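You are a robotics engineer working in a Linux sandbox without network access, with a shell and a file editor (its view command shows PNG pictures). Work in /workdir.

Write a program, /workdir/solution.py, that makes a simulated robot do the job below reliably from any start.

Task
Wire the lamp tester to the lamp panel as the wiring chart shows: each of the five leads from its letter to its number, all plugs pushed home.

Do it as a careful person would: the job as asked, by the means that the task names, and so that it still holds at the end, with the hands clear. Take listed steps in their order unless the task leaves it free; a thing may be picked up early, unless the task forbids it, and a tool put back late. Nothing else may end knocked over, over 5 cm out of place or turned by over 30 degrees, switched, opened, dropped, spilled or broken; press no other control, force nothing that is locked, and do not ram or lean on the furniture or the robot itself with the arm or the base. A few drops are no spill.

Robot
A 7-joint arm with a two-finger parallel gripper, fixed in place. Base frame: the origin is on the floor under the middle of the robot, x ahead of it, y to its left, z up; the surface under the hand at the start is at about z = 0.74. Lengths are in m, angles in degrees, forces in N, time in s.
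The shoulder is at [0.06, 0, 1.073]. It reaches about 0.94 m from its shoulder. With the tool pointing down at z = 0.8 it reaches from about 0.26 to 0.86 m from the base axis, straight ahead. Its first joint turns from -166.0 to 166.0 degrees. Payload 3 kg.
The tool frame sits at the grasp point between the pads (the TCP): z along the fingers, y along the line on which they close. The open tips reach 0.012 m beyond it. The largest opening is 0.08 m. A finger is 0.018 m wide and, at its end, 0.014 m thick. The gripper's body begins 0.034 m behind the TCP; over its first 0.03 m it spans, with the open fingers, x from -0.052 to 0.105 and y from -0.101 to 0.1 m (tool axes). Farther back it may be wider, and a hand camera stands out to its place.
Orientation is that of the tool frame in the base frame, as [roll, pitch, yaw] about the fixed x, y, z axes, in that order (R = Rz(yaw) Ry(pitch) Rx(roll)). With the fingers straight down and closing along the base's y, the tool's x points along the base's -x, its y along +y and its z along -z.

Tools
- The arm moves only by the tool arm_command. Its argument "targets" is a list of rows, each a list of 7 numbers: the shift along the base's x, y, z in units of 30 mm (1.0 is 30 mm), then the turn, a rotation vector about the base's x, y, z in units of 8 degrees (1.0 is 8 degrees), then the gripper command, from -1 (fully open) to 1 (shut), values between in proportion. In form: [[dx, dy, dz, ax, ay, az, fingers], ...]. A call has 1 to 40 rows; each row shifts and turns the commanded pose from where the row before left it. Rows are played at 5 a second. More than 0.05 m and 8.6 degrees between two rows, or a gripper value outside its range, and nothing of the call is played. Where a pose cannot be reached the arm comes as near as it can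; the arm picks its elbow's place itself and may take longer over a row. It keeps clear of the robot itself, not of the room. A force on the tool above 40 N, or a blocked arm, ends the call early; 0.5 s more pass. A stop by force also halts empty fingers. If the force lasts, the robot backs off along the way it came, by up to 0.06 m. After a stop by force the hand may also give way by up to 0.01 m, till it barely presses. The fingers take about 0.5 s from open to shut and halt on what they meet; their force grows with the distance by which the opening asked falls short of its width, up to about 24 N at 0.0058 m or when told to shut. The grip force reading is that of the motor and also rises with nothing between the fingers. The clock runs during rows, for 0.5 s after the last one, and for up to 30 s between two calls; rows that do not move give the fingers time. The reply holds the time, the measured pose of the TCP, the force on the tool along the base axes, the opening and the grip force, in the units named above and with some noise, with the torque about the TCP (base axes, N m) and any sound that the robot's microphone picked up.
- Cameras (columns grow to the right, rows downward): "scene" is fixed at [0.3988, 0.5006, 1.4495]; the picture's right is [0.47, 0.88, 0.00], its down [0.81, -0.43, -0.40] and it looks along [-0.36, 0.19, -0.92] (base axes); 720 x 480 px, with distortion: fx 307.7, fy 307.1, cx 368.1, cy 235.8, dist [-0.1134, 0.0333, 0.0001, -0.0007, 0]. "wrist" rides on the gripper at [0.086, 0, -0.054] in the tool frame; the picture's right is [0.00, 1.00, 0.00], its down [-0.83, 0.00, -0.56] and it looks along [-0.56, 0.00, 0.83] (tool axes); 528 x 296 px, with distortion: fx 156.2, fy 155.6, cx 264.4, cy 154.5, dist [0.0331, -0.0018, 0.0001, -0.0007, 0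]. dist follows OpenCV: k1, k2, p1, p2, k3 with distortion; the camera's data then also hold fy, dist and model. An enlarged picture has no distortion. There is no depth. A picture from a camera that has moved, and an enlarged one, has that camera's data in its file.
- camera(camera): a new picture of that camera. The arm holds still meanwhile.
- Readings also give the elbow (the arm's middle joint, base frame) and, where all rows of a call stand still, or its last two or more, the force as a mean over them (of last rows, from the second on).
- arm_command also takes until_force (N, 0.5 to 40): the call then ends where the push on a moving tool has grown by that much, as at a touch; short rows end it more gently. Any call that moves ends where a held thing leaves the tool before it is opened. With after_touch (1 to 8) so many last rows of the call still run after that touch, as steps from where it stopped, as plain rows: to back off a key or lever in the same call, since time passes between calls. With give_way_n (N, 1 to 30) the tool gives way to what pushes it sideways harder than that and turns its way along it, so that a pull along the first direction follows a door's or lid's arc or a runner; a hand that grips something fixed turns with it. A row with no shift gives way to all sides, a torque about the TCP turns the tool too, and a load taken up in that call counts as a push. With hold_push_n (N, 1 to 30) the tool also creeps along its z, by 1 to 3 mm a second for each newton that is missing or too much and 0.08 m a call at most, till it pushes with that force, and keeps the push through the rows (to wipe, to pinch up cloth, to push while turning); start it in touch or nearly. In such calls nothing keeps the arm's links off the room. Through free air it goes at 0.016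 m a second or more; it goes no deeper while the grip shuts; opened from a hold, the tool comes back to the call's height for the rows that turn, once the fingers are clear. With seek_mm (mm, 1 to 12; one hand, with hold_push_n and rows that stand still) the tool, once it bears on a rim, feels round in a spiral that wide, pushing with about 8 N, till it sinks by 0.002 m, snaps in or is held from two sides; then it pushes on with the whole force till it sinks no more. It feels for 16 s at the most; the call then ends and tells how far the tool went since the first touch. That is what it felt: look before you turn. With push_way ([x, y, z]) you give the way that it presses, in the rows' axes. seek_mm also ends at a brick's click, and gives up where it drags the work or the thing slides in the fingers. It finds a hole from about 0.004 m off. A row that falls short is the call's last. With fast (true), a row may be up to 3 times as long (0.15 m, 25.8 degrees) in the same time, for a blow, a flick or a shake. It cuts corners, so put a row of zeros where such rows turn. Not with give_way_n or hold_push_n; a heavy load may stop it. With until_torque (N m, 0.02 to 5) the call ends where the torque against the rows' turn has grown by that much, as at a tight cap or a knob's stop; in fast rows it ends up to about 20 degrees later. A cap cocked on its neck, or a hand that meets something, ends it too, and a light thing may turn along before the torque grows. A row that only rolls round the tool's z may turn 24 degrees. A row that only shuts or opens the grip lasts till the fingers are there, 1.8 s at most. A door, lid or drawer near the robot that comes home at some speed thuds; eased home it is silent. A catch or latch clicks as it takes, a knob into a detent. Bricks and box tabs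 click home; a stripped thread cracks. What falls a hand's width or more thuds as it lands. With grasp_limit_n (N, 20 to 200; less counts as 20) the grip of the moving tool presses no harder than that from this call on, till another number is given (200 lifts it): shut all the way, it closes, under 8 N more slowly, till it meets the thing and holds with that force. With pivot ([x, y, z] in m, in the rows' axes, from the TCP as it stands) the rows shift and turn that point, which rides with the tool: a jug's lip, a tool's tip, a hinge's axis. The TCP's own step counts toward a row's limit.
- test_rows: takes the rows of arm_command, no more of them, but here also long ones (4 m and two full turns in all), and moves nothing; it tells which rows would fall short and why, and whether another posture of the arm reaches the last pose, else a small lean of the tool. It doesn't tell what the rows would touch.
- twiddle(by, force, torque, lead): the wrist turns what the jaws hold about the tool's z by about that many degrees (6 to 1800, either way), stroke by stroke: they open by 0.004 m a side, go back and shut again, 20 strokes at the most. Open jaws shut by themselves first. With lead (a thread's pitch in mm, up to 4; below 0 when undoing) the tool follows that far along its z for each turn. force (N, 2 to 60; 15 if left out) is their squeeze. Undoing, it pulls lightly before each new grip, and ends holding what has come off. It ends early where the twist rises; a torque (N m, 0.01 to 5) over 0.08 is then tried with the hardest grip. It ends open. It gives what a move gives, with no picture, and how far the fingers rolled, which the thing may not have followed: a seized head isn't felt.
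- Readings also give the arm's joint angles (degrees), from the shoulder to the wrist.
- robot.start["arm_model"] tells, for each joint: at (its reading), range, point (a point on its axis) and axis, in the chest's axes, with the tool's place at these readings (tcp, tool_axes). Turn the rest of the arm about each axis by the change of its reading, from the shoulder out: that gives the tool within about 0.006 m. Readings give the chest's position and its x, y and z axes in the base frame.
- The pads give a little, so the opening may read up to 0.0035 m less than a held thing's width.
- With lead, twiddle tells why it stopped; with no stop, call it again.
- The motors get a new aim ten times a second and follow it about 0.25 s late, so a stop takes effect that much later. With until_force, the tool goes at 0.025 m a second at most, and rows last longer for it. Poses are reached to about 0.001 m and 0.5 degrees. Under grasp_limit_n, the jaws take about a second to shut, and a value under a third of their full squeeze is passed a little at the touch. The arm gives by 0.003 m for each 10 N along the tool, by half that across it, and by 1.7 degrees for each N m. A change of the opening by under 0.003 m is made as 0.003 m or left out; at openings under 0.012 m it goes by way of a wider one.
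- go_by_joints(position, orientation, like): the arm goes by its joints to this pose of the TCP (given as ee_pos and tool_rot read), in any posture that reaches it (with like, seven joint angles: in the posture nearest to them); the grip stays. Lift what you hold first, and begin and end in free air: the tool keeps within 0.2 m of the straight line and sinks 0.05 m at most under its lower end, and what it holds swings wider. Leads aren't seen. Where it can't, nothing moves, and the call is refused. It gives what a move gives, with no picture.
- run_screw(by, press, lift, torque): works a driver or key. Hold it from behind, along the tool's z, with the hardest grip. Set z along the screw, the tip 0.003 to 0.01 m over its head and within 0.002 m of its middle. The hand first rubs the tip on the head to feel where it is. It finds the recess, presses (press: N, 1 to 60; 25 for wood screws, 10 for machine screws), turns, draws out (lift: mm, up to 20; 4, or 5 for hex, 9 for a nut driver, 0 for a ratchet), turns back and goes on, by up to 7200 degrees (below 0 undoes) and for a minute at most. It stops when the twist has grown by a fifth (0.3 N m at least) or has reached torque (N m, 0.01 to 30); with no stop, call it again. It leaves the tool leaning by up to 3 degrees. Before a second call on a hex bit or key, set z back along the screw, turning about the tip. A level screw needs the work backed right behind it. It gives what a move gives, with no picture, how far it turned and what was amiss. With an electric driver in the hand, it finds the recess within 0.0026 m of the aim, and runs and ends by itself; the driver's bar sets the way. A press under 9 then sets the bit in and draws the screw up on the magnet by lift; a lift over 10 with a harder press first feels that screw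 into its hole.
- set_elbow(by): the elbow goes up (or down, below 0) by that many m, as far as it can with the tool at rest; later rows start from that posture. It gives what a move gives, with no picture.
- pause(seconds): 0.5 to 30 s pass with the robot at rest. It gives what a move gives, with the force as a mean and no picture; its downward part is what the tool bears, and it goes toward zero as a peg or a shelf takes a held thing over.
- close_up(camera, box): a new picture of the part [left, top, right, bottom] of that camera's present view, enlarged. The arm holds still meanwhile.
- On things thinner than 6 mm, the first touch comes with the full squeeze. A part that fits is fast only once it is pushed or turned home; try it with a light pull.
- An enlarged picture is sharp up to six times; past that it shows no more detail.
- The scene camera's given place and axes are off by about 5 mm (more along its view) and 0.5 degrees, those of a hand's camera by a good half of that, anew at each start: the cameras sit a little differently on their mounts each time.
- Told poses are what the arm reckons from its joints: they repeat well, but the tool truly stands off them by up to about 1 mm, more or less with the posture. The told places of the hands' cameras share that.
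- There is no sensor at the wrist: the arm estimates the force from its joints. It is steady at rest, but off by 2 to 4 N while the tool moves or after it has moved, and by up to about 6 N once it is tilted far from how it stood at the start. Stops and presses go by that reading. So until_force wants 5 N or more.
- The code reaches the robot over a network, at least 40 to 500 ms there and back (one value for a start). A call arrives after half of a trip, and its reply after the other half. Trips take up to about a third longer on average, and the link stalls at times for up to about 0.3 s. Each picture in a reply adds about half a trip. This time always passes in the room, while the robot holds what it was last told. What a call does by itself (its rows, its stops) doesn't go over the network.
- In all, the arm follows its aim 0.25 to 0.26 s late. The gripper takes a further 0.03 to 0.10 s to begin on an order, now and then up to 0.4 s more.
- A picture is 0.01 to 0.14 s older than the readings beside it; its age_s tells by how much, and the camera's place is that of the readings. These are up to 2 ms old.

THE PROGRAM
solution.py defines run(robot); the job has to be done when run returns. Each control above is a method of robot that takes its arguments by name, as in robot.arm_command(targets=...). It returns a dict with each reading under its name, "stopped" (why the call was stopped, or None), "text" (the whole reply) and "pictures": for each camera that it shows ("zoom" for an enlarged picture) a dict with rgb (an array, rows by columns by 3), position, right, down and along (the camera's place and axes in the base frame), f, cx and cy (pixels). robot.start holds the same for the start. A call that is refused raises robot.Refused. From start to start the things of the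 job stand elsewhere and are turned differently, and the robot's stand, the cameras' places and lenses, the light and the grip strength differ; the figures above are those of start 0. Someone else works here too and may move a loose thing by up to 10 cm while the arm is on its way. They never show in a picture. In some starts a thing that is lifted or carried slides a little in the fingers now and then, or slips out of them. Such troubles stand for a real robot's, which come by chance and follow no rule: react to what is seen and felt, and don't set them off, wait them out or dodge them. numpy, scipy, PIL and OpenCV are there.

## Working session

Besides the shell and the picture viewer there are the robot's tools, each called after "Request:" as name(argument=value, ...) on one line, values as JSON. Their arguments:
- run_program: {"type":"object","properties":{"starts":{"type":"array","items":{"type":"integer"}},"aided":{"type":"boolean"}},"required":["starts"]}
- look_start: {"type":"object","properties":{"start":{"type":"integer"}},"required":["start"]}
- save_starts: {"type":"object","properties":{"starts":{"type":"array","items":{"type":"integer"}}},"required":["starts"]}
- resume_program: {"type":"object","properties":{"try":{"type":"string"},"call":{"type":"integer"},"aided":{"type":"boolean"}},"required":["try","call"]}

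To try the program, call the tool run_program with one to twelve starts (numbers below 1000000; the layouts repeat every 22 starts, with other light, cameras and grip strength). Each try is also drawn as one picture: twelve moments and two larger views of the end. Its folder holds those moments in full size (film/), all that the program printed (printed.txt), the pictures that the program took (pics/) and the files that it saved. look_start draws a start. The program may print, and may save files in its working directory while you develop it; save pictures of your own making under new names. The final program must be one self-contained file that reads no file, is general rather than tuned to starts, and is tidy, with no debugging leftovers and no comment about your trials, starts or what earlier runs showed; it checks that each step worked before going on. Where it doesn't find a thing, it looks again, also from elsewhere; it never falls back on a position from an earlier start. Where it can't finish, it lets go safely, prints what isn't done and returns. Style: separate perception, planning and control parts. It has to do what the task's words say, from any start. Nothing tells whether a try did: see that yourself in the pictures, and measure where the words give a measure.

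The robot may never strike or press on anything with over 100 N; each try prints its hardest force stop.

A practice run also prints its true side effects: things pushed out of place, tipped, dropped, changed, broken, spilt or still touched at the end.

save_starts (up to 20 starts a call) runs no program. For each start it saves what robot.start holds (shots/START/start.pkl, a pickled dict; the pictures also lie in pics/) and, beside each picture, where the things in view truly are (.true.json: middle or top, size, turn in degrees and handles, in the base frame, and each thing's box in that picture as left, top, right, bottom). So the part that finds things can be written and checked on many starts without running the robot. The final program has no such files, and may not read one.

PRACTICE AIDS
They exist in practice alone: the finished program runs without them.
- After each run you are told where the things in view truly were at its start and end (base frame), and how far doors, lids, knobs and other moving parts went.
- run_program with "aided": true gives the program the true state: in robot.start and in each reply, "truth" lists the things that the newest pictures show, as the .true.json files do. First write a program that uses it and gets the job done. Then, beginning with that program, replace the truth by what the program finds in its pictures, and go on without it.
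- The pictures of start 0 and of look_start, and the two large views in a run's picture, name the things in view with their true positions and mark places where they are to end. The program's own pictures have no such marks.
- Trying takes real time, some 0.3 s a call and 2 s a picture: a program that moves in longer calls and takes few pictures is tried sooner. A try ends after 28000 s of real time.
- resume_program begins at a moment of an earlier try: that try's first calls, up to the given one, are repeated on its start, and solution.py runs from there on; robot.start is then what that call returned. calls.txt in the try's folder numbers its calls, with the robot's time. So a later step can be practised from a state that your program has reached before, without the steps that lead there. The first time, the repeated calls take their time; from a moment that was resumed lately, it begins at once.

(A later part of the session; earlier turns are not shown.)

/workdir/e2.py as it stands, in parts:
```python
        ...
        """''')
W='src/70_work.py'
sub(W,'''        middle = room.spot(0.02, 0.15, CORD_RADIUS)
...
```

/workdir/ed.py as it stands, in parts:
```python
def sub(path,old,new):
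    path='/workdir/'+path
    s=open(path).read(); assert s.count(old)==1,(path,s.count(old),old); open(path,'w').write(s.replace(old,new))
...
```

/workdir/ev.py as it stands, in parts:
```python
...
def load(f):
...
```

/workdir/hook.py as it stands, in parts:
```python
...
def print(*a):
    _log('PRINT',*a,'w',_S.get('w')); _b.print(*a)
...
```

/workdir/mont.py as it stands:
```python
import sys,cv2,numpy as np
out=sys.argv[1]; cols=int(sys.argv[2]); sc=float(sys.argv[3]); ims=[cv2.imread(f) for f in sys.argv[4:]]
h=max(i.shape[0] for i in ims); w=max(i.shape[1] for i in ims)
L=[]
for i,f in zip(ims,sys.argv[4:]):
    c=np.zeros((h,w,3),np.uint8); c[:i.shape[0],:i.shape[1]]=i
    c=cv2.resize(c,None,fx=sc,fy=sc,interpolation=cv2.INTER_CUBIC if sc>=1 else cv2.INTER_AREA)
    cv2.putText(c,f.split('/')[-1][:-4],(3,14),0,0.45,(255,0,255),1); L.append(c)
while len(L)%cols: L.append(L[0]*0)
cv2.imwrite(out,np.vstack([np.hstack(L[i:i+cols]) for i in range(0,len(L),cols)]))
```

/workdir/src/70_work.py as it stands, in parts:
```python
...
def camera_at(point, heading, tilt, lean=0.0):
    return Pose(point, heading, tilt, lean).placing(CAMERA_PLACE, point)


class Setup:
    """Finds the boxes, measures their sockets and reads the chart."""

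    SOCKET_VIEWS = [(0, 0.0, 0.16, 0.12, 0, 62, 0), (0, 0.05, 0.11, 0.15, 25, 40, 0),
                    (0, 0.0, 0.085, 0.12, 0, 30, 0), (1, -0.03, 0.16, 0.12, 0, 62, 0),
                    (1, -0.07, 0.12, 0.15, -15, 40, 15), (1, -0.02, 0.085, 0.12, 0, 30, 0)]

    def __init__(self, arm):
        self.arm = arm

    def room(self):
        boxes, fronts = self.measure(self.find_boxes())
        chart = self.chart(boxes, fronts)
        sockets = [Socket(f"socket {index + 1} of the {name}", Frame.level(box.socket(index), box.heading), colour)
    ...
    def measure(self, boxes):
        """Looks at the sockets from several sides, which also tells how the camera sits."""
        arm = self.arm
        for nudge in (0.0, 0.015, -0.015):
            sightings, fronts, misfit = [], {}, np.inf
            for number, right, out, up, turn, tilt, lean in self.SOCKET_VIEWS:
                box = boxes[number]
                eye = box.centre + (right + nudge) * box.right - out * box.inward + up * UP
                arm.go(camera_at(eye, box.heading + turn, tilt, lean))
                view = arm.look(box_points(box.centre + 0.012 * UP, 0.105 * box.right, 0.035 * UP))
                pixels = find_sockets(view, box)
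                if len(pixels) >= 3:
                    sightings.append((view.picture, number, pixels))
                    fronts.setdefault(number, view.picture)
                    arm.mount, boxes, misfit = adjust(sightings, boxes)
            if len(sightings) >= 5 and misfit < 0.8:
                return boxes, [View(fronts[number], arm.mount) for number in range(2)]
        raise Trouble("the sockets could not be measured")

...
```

```bash
cd /workdir && cat src/10_view.py src/20_boxes.py
```

```text
# ======================================================================================
# Perception
# ======================================================================================

def camera_frame(picture, mount=None):
    """The camera's place and axes; mount is its shift and turn from what the picture tells."""
    told = Frame(np.asarray(picture["position"], float),
                 np.column_stack([picture["right"], picture["down"], picture["along"]]))
    return told if mount is None else told.carrying(Frame(mount[:3], Rotation.from_rotvec(mount[3:]).as_matrix()))


class View:
    """A picture with its camera; hand is the tool's frame and the fingers' opening at the time."""

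    def __init__(self, picture, mount=None, hand=None):
        self.picture, self.hand = picture, hand
        self.rgb = np.asarray(picture["rgb"], np.float32)
        self.focal = np.array([picture["f"], picture.get("fy", picture["f"])], float)
        self.middle = np.array([picture["cx"], picture["cy"]], float)
        self.dist = np.asarray(picture.get("dist", np.zeros(5)), float)
        self.camera = camera_frame(picture, mount)
        self.position = self.camera.origin

    def pixels(self, points):
        local = self.camera.local(points)
        flat = local[..., :2] / np.maximum(local[..., 2:], 1e-4)
        square = (flat ** 2).sum(-1, keepdims=True)
        bent = flat * (1.0 + self.dist[0] * square + self.dist[1] * square ** 2)
        return np.where(square < 5.0, bent * self.focal + self.middle, -1e3)

    def sample(self, points):
        """The colours at a two-dimensional array of points, and which of them are in view."""
        pixels = self.pixels(points).astype(np.float32)
        size = np.array(self.rgb.shape[1::-1]) - 1
        seen = ((pixels >= 0) & (pixels <= size)).all(-1)
        colours = cv2.remap(self.rgb, pixels, None, cv2.INTER_LINEAR,
                            borderMode=cv2.BORDER_REPLICATE)
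        return colours, seen

    def behind_hand(self, points):
        """Which of a two-dimensional array of points the fingers hide."""
        tool, opening = self.hand
        mask = np.zeros(self.rgb.shape[:2], np.uint8)
        for low, high in finger_blocks(opening):
            outline = self.pixels(tool.at(block_corners(low - 0.002, high + 0.002)))
            cv2.fillConvexPoly(mask, cv2.convexHull(outline.astype(np.int32)), 1)
        return cv2.remap(mask, self.pixels(points).astype(np.float32), None, cv2.INTER_NEAREST) > 0


class Sheet:
    """A grid of cells on a plane, laid out like a picture round a middle point."""

    def __init__(self, middle, right, up, width, height, cell):
        self.middle, self.right, self.up, self.cell = np.asarray(middle), right, up, cell
        self.half = np.round([width / cell / 2, height / cell / 2]).astype(int)
        self.shape = (2 * self.half[1] + 1, 2 * self.half[0] + 1)

    @classmethod
    def flat(cls, middle, heading, width, height, cell):
        return cls(middle, level(heading - 90.0), level(heading), width, height, cell)

    def points(self, cells=None):
        if cells is None:
            cells = np.stack(np.meshgrid(np.arange(self.shape[1]), np.arange(self.shape[0])), -1)
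        offset = (np.asarray(cells, float) - self.half) * self.cell
        return self.middle + offset[..., :1] * self.right - offset[..., 1:] * self.up

    def cells(self, points):
        offset = np.asarray(points) - self.middle
        return np.stack([offset @ self.right, -offset @ self.up], -1) / self.cell + self.half


def ramp(value, low, high):
    """Rises from 0 at low to 1 at high."""
    return np.clip((value - low) / (high - low), 0.0, 1.0)


def hue_logs(rgb):
    """Red and blue against green, as logarithms: these change little in a shadow."""
    logs = np.log(rgb + 6.0)
    return logs[..., 0] - logs[..., 1], logs[..., 2] - logs[..., 1]


def turned_pattern(pattern, heading, reach, cell):
    """A filter for a flat sheet, from a pattern over (ahead, aside) turned from the sheet's up."""
    steps = np.arange(-round(reach / cell), round(reach / cell) + 1) * cell
    right, up = np.meshgrid(steps, -steps)
    turn = np.radians(heading)
    ahead = up * np.cos(turn) - right * np.sin(turn)
    aside = right * np.cos(turn) + up * np.sin(turn)
    return pattern(ahead, aside).astype(np.float32)


def contrast(inside, outside):
    """Filter weights that give the mean over one region less the mean over another."""
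    return inside / inside.sum() - outside / outside.sum()


# ---- the two boxes --------------------------------------------------------------------

def lamp_pattern(ahead, aside):
    off_lamp = np.abs(aside[..., None] - SOCKET_OFFSETS).min(-1)
    lamps = (off_lamp < LAMP_WIDTH / 2) & (np.abs(ahead) < LAMP_LENGTH / 2)
    top = (np.abs(aside) < BOX_LENGTH / 2 + 0.01) & (np.abs(ahead) < BOX_DEPTH / 2 + 0.01)
    return contrast(lamps, top & ~lamps)


def find_panel(view):
    """The lamp panel, by the five orange lamps on its top, or None. It faces the robot."""
    sheet = Sheet.flat([0.2, 0.0, BENCH_Z + LAMP_HEIGHT], 90.0, 1.6, 2.0, 0.004)
    rgb, seen = view.sample(sheet.points())
    red, blue = hue_logs(rgb)
    orange = ramp(red, 0.08, 0.25) * ramp(-blue, 0.08, 0.28) * ramp(rgb[..., 0], 70, 130) * seen
    best = (0.0, None, None)
    for turn in range(0, 180, 3):
        match = cv2.filter2D(orange.astype(np.float32), -1,
                             turned_pattern(lamp_pattern, turn, 0.125, sheet.cell))
        _, score, _, cell = cv2.minMaxLoc(match)
        if score > best[0]:
            best = (score, cell, 90.0 + turn)
    score, cell, heading = best
    if score < 0.4:
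        return None, score
    top = sheet.points(cell)
    if level(heading) @ top < 0:
        heading += 180.0
    centre = top - level(heading) * BOX_DEPTH / 2 - UP * (LAMP_HEIGHT - SOCKET_HEIGHT)
    return Box(centre, wrap(heading)), score


def display_pattern(ahead, aside):
    glass = (np.abs(aside) < 0.039) & (np.abs(ahead) < 0.014)
    frame = (np.abs(aside) < 0.043) & (np.abs(ahead) < 0.018)
    top = (np.abs(aside) < BOX_LENGTH / 2) & (np.abs(ahead) < BOX_DEPTH / 2)
    return np.where(top, np.where(glass, 0.7, np.where(frame, 0.15, 1.0)), 0.4)


def find_tester(view, panel):
    """The lamp tester, by its pale top with a framed display, near the panel; or None."""
    middle = panel.centre + UP * (BOX_HEIGHT - SOCKET_HEIGHT) + panel.inward * BOX_DEPTH / 2
    sheet = Sheet.flat(middle, panel.heading, 0.9, 0.4, 0.002)
    rgb, _ = view.sample(sheet.points())
    pale = rgb[..., :2].min(-1)
    best = (0.0, None, None)
    for turn in range(-20, 21, 2):
        pattern = turned_pattern(display_pattern, turn, 0.108, sheet.cell)[26:-26]
        _, score, _, cell = cv2.minMaxLoc(cv2.matchTemplate(pale, pattern, cv2.TM_CCOEFF_NORMED))
        if score > best[0]:
            best = (score, np.add(cell, np.array(pattern.shape[::-1]) // 2), panel.heading + turn)
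    score, cell, heading = best
    if score < 0.5:
        return None
    return Box(sheet.points(cell) - level(heading) * BOX_DEPTH / 2 - UP * (BOX_HEIGHT - SOCKET_HEIGHT), heading)


def ring_rim(rgb, guess, radius):
    """The middle of a socket's ring, from its rim in a square-on picture; None if unclear."""
    angles = np.linspace(0.0, 2.0 * np.pi, 60, endpoint=False)
    spokes = np.column_stack([np.cos(angles), np.sin(angles)])
    radii = radius * np.linspace(0.62, 1.4, 48)
    middle = np.asarray(guess, float)
    for _ in range(3):
        cells = middle + spokes[:, None] * radii[:, None]
        rings = cv2.remap(rgb, cells.astype(np.float32), None, cv2.INTER_LINEAR)
        change = np.median(rings[:, -10:], (0, 1)) - np.median(rings[:, :10], (0, 1))
        if np.linalg.norm(change) < 8.0:
            return None
        slope = ndimage.gaussian_filter1d(rings @ change, 2.0, axis=1, order=1)
        weight = np.maximum(slope - 0.5 * slope.max(1, keepdims=True), 0.0) + 1e-9
        rim = weight @ radii / weight.sum(1)
        shape = np.column_stack([spokes, np.ones(len(angles)), np.cos(2 * angles), np.sin(2 * angles)])
        fit = least_squares(lambda terms: shape @ terms - rim, [0, 0, radius, 0, 0],
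                            loss="soft_l1", f_scale=0.01 * radius)
        middle = middle + fit.x[:2]
    round_enough = np.median(np.abs(fit.fun)) < 0.03 * radius and abs(fit.x[2] / radius - 1) < 0.15
    return middle if round_enough else None


def find_sockets(view, box):
    """The pixels of the box's sockets, by their index, in a view of its front."""
    sheet = Sheet(box.centre, box.right, UP, 0.26, 0.07, 0.0004)
    rgb, seen = view.sample(sheet.points())
    radius = RING_RADIUS / sheet.cell
    smooth = cv2.GaussianBlur(rgb[..., 0], (0, 0), 1.5)
    steps = np.arange(-35, 36)
    distance = np.hypot(*np.meshgrid(steps, steps)) / radius
    ring = contrast((distance > 0.55) & (distance < 0.95), (distance > 1.05) & (distance < 1.45))
    disc = np.abs(cv2.filter2D(np.log(smooth + 20.0), -1, ring.astype(np.float32))) * seen
    slack = ndimage.maximum_filter(disc, 11)
    shifts = np.round(SOCKET_OFFSETS / sheet.cell).astype(int)
    row = ndimage.uniform_filter(sum(np.roll(slack, -shift, axis=1) for shift in shifts), 5)
    row[:, np.abs(np.arange(sheet.shape[1]) - sheet.half[0]) > 0.018 / sheet.cell] = 0.0
    row[np.abs(np.arange(sheet.shape[0]) - sheet.half[1]) > 0.018 / sheet.cell] = 0.0
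    best = {}
    for _ in range(3):
        column, line = cv2.minMaxLoc(row)[3]
        if row[line, column] <= 0.0 or len(best) >= 4:
            break
        row[line - 15:line + 16] = 0.0
        found = {}
        for index, shift in enumerate(shifts):
            corner = np.array([column + shift - 10, line - 10])
            guess = corner + cv2.minMaxLoc(disc[corner[1]:corner[1] + 21, corner[0]:corner[0] + 21])[3]
            if seen[guess[1] - 30:guess[1] + 31, guess[0] - 30:guess[0] + 31].all():
                middle = ring_rim(rgb, guess, radius)
                if middle is not None:
                    found[index] = view.pixels(sheet.points(middle))
        best = max(best, found, key=len)
    return best


def adjust(sightings, boxes):
    """Fits the hand camera's mount and the boxes to the sockets seen from several poses.

    A sighting is (picture, number of the box, {index of the socket: pixel}). Each picture
    may be off by a small shift of its own, as the told poses are. Also gives the misfit,
    which is below 1 where the sightings agree.
    """
    start = np.concatenate([np.zeros(6)] + [[*box.centre, box.heading] for box in boxes]
                           + [np.zeros(3 * len(sightings))])
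    spread = np.array([0.003] * 3 + [0.006] * 3 + [0.03, 0.03, 0.03, 5.0] * 2 + [0.0003] * 3 * len(sightings))

    def unpack(terms):
        return terms[:6], [Box(terms[6 + 4 * n:9 + 4 * n], terms[9 + 4 * n]) for n in range(2)]

    def misses(terms):
        mount, trials = unpack(terms)
        heights = [box.centre[2] - BENCH_Z - SOCKET_HEIGHT for box in trials]
        parts = [(terms - start) / spread, [(heights[0] - heights[1]) / 0.0005, heights[0] / 0.002]]
        for (picture, number, pixels), shift in zip(sightings, terms[14:].reshape(-1, 3)):
            local = camera_frame(picture, mount).local([trials[number].socket(i) - shift for i in pixels])
            seen = (np.array(list(pixels.values())) - [picture["cx"], picture["cy"]]) / picture["f"]
            parts.append(((local[:, :2] / local[:, 2:] - seen) / 0.0008).ravel())
        return np.concatenate(parts)

    rough = least_squares(misses, start, x_scale=spread)
    fit = least_squares(misses, rough.x, x_scale=spread, loss="soft_l1", f_scale=2.0)
    return *unpack(fit.x), float(np.sqrt(np.mean(fit.fun ** 2)))
```

```bash
cd /workdir && python3 mont.py v/a.png 3 0.9 runs/024_start53/pics/0{04,07,11,15,18,22,25}_zoom.png runs/023_start53/pics/0{04,07}_zoom.png; head -5 runs/023_start53/log.txt | cut -c1-300; head -12 runs/024_start53/calls.txt | cut -c1-200
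```

```text
[60 72s] chart {'red': (0, 1), 'yellow': (1, 0), 'green': (2, 3), 'blue': (3, 4), 'white': (4, 2)}
[60 72s] boxes [(array([160.4, 450.8, 779.9]), np.float64(135.1)), (array([320.2, 610.4, 779.8]), np.float64(135.11))] [-0.4  1.6  6.5 -2.7  2.   5.2]
[64 78s] SURVEY r(136,133)h-12s0.95 r(87,132)h-17s0.93 r(123,243)h178s0.42 y(257,178)h-29s0.93 y(298,199)h-29s0.91 g(-48,89)h2s0.87 g(-94,89)h3s0.85 b(124,38)h-9s0.86 b(168,48)h-11s0.82 b(120,75)h-11s0.41 b(160,85)h-10s0.40 w(50,48)h14s0.93 w(7,62)h21s0.91
[64 78s] JOB blue(124,38)h-9s0.86 socket 4 of the tester
[67 89s]  close blue(125,42)h-8s0.99 (array([-0.5, -0. , -0.9]), -1, 90)
1 4.5 s arm_command
2 5.5 s arm_command
3 5.8 s close_up
4 9.4 s arm_command
5 10.4 s arm_command
6 10.6 s close_up
7 13.0 s arm_command
8 13.9 s arm_command
9 14.2 s close_up
10 16.2 s arm_command
11 17.2 s arm_command
12 17.4 s close_up[ WARN:0@0.053] global loadsave.cpp:275 findDecoder imread_('runs/023_start53/pics/007_zoom.png'): can't open/read file: check file path/integrity
Traceback (most recent call last):
  File "/workdir/mont.py", line 3, in <module>
    h=max(i.shape[0] for i in ims); w=max(i.shape[1] for i in ims)
  File "/workdir/mont.py", line 3, in <genexpr>
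    h=max(i.shape[0] for i in ims); w=max(i.shape[1] for i in ims)
          ^^^^^^^
AttributeError: 'NoneType' object has no attribute 'shape'
```

View /workdir/v/a.png

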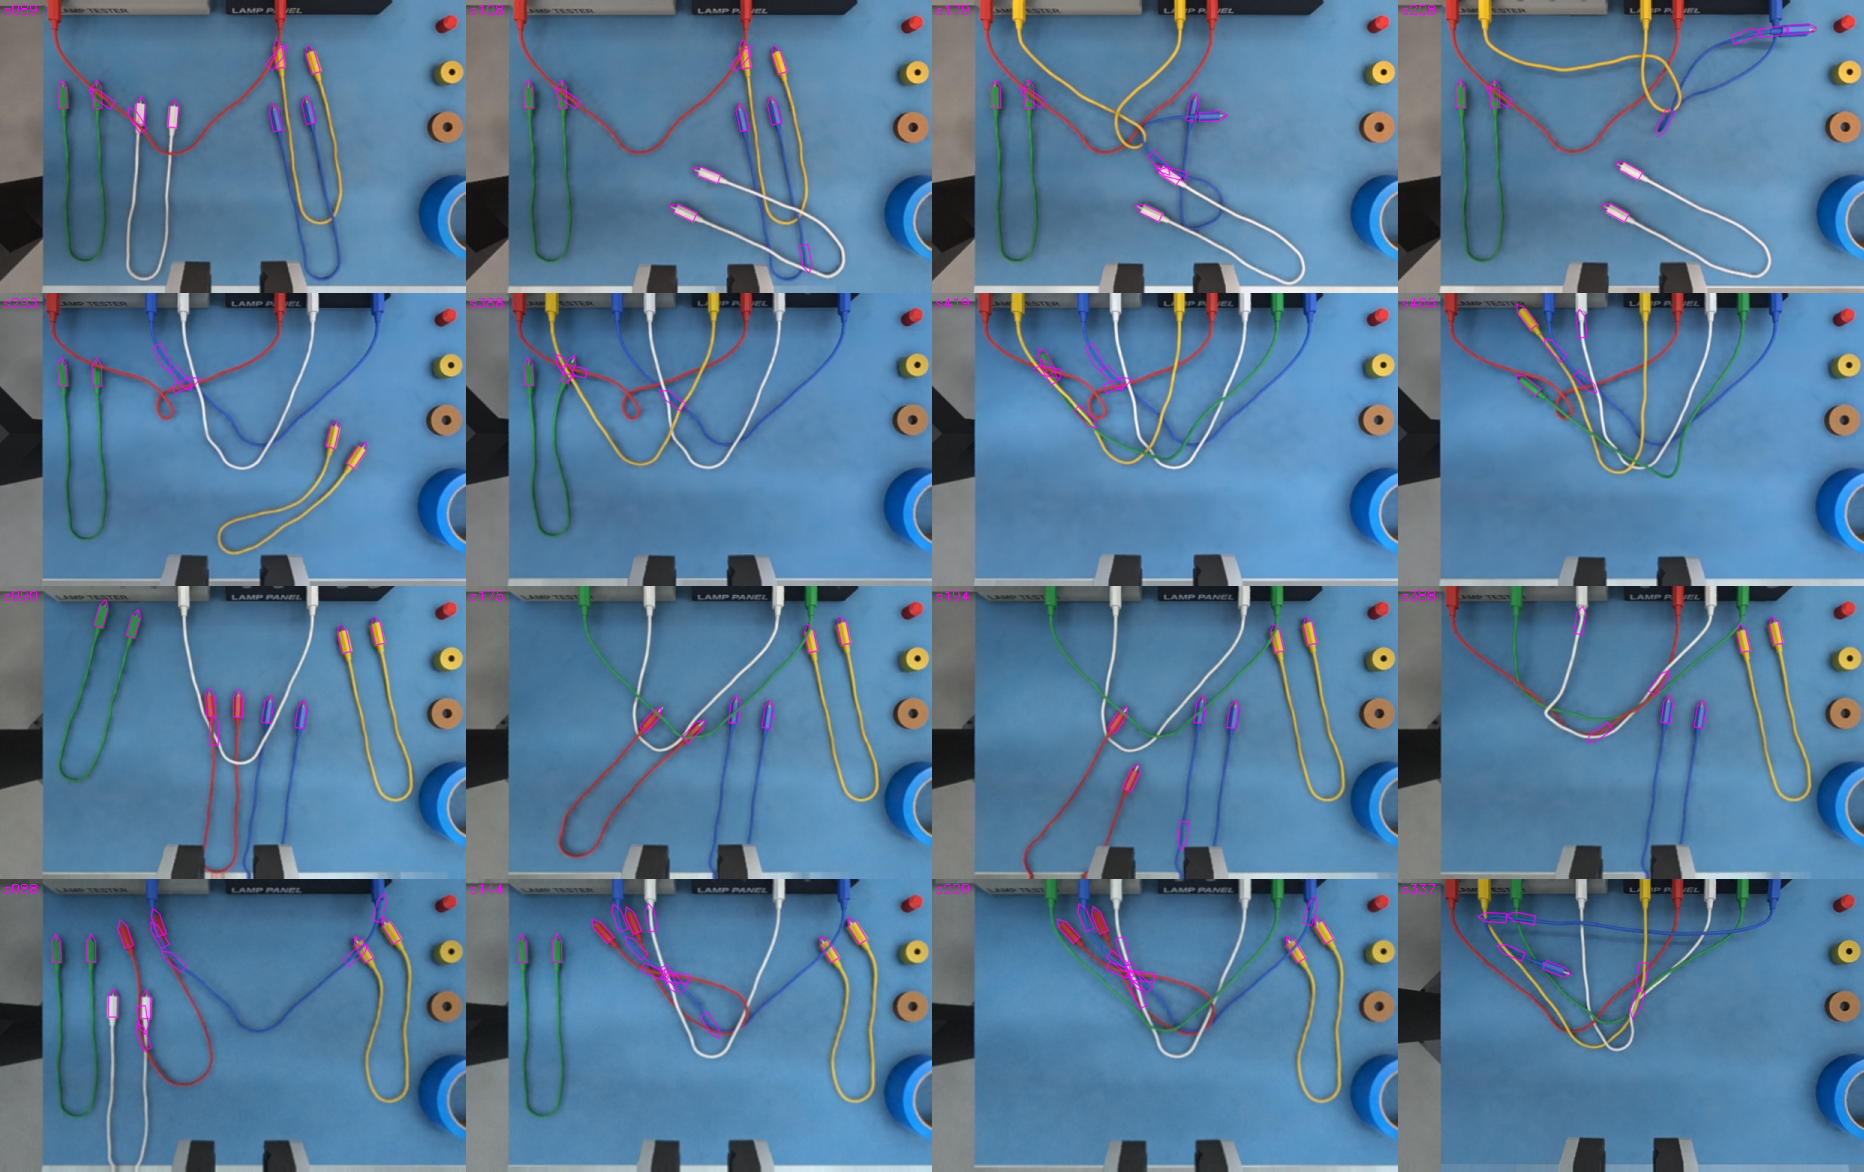

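```bash
cd /workdir && python3 mont.py v/a.png 3 0.9 runs/024_start53/pics/0{04,07,11,15,18,22,25,29,32}_zoom.png; cat runs/024_start53/pics/007_zoom.json; for r in runs/02[23]*; do echo -n "$r "; grep -a -m1 chart $r/log.txt | cut -c1-8; done
```

```text
{"position": [0.2633, 0.3382, 0.8999], "right": [0.7306, 0.6827, -0.0034], "down": [0.602, -0.6466, -0.4686], "along": [-0.3222, 0.3403, -0.8834], "f": 345.9, "cx": 267.5, "cy": 334.9, "age_s": 0.027}runs/022_start22 [24 31s]
runs/022_start23 [27 36s]
runs/022_start24 [24 31s]
runs/022_start25 [24 34s]
runs/022_start28 [24 33s]
runs/022_start29 [24 31s]
runs/022_start31 [24 37s]
runs/022_start36 [24 28s]
runs/022_start37 [24 29s]
runs/022_start38 [24 34s]
runs/022_start40 [27 38s]
runs/022_start42 [27 30s]
runs/023_start45 [27 36s]
runs/023_start48 [27 39s]
runs/023_start49 [24 31s]
runs/023_start50 [24 26s]
runs/023_start51 [24 27s]
runs/023_start52 [27 32s]
runs/023_start53 [60 72s]
runs/023_start58 [27 37s]
runs/023_start60 [24 29s]
runs/023_start61 [27 32s]
runs/023_start62 [27 34s]
runs/023_start64 [24 34s]
```

View /workdir/v/a.png

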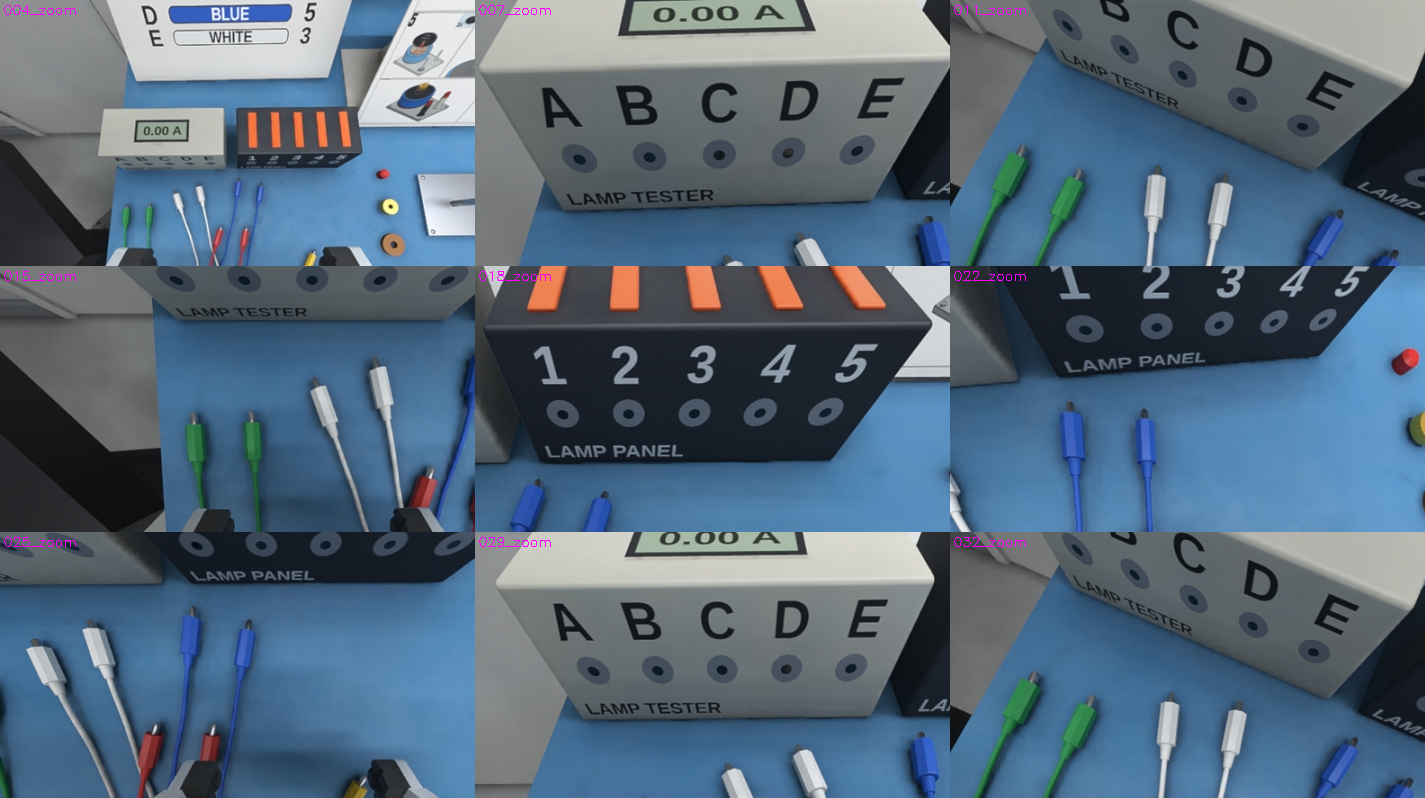

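```bash
cd /workdir && for r in runs/02[234]*; do python3 -c "
import json,sys
j=json.load(open('$r/pics/000_wrist.json')); print('$r'[5:],j['f'],j['cy'],end=' | ')"; done; python3 - <<'E'
from ed import *
sub('src/70_work.py',"""(0, 0.0, 0.085, 0.12, 0, 30, 0), (1, -0.03""","""(0, 0.0, 0.085, 0.12, 0, 36, 0), (1, -0.03""")
sub('src/70_work.py',"""(1, -0.02, 0.085, 0.12, 0, 30, 0)]""","""(1, -0.02, 0.085, 0.12, 0, 36, 0)]""")
sub('src/70_work.py',"for nudge in (0.0, 0.015, -0.015):","for nudge, steeper in ((0.0, 0.0), (0.015, 6.0), (-0.015, 12.0)):")
sub('src/70_work.py',"camera_at(eye, box.heading + turn, tilt, lean)","camera_at(eye, box.heading + turn, tilt + steeper, lean)")
E
sed -i 's/^FILM=1/FILM=0/' hook.py; sh mk.sh; python3 mont.py v/a.png 4 0.75 runs/024_start62/s*.png
```

```text
022_start22 156.2 154.5 | 022_start23 156.2 154.5 | 022_start24 156.2 154.5 | 022_start25 156.2 154.5 | 022_start28 156.2 154.5 | 022_start29 156.2 154.5 | 022_start31 156.2 154.5 | 022_start36 156.2 154.5 | 022_start37 156.2 154.5 | 022_start38 156.2 154.5 | 022_start40 156.2 154.5 | 022_start42 156.2 154.5 | 023_start45 156.2 154.5 | 023_start48 156.2 154.5 | 023_start49 156.2 154.5 | 023_start50 156.2 154.5 | 023_start51 156.2 154.5 | 023_start52 156.2 154.5 | 023_start53 156.2 154.5 | 023_start58 156.2 154.5 | 023_start60 156.2 154.5 | 023_start61 156.2 154.5 | 023_start62 156.2 154.5 | 023_start64 156.2 154.5 | 024_start53 156.2 154.5 | 024_start62 156.2 154.5 | 
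```

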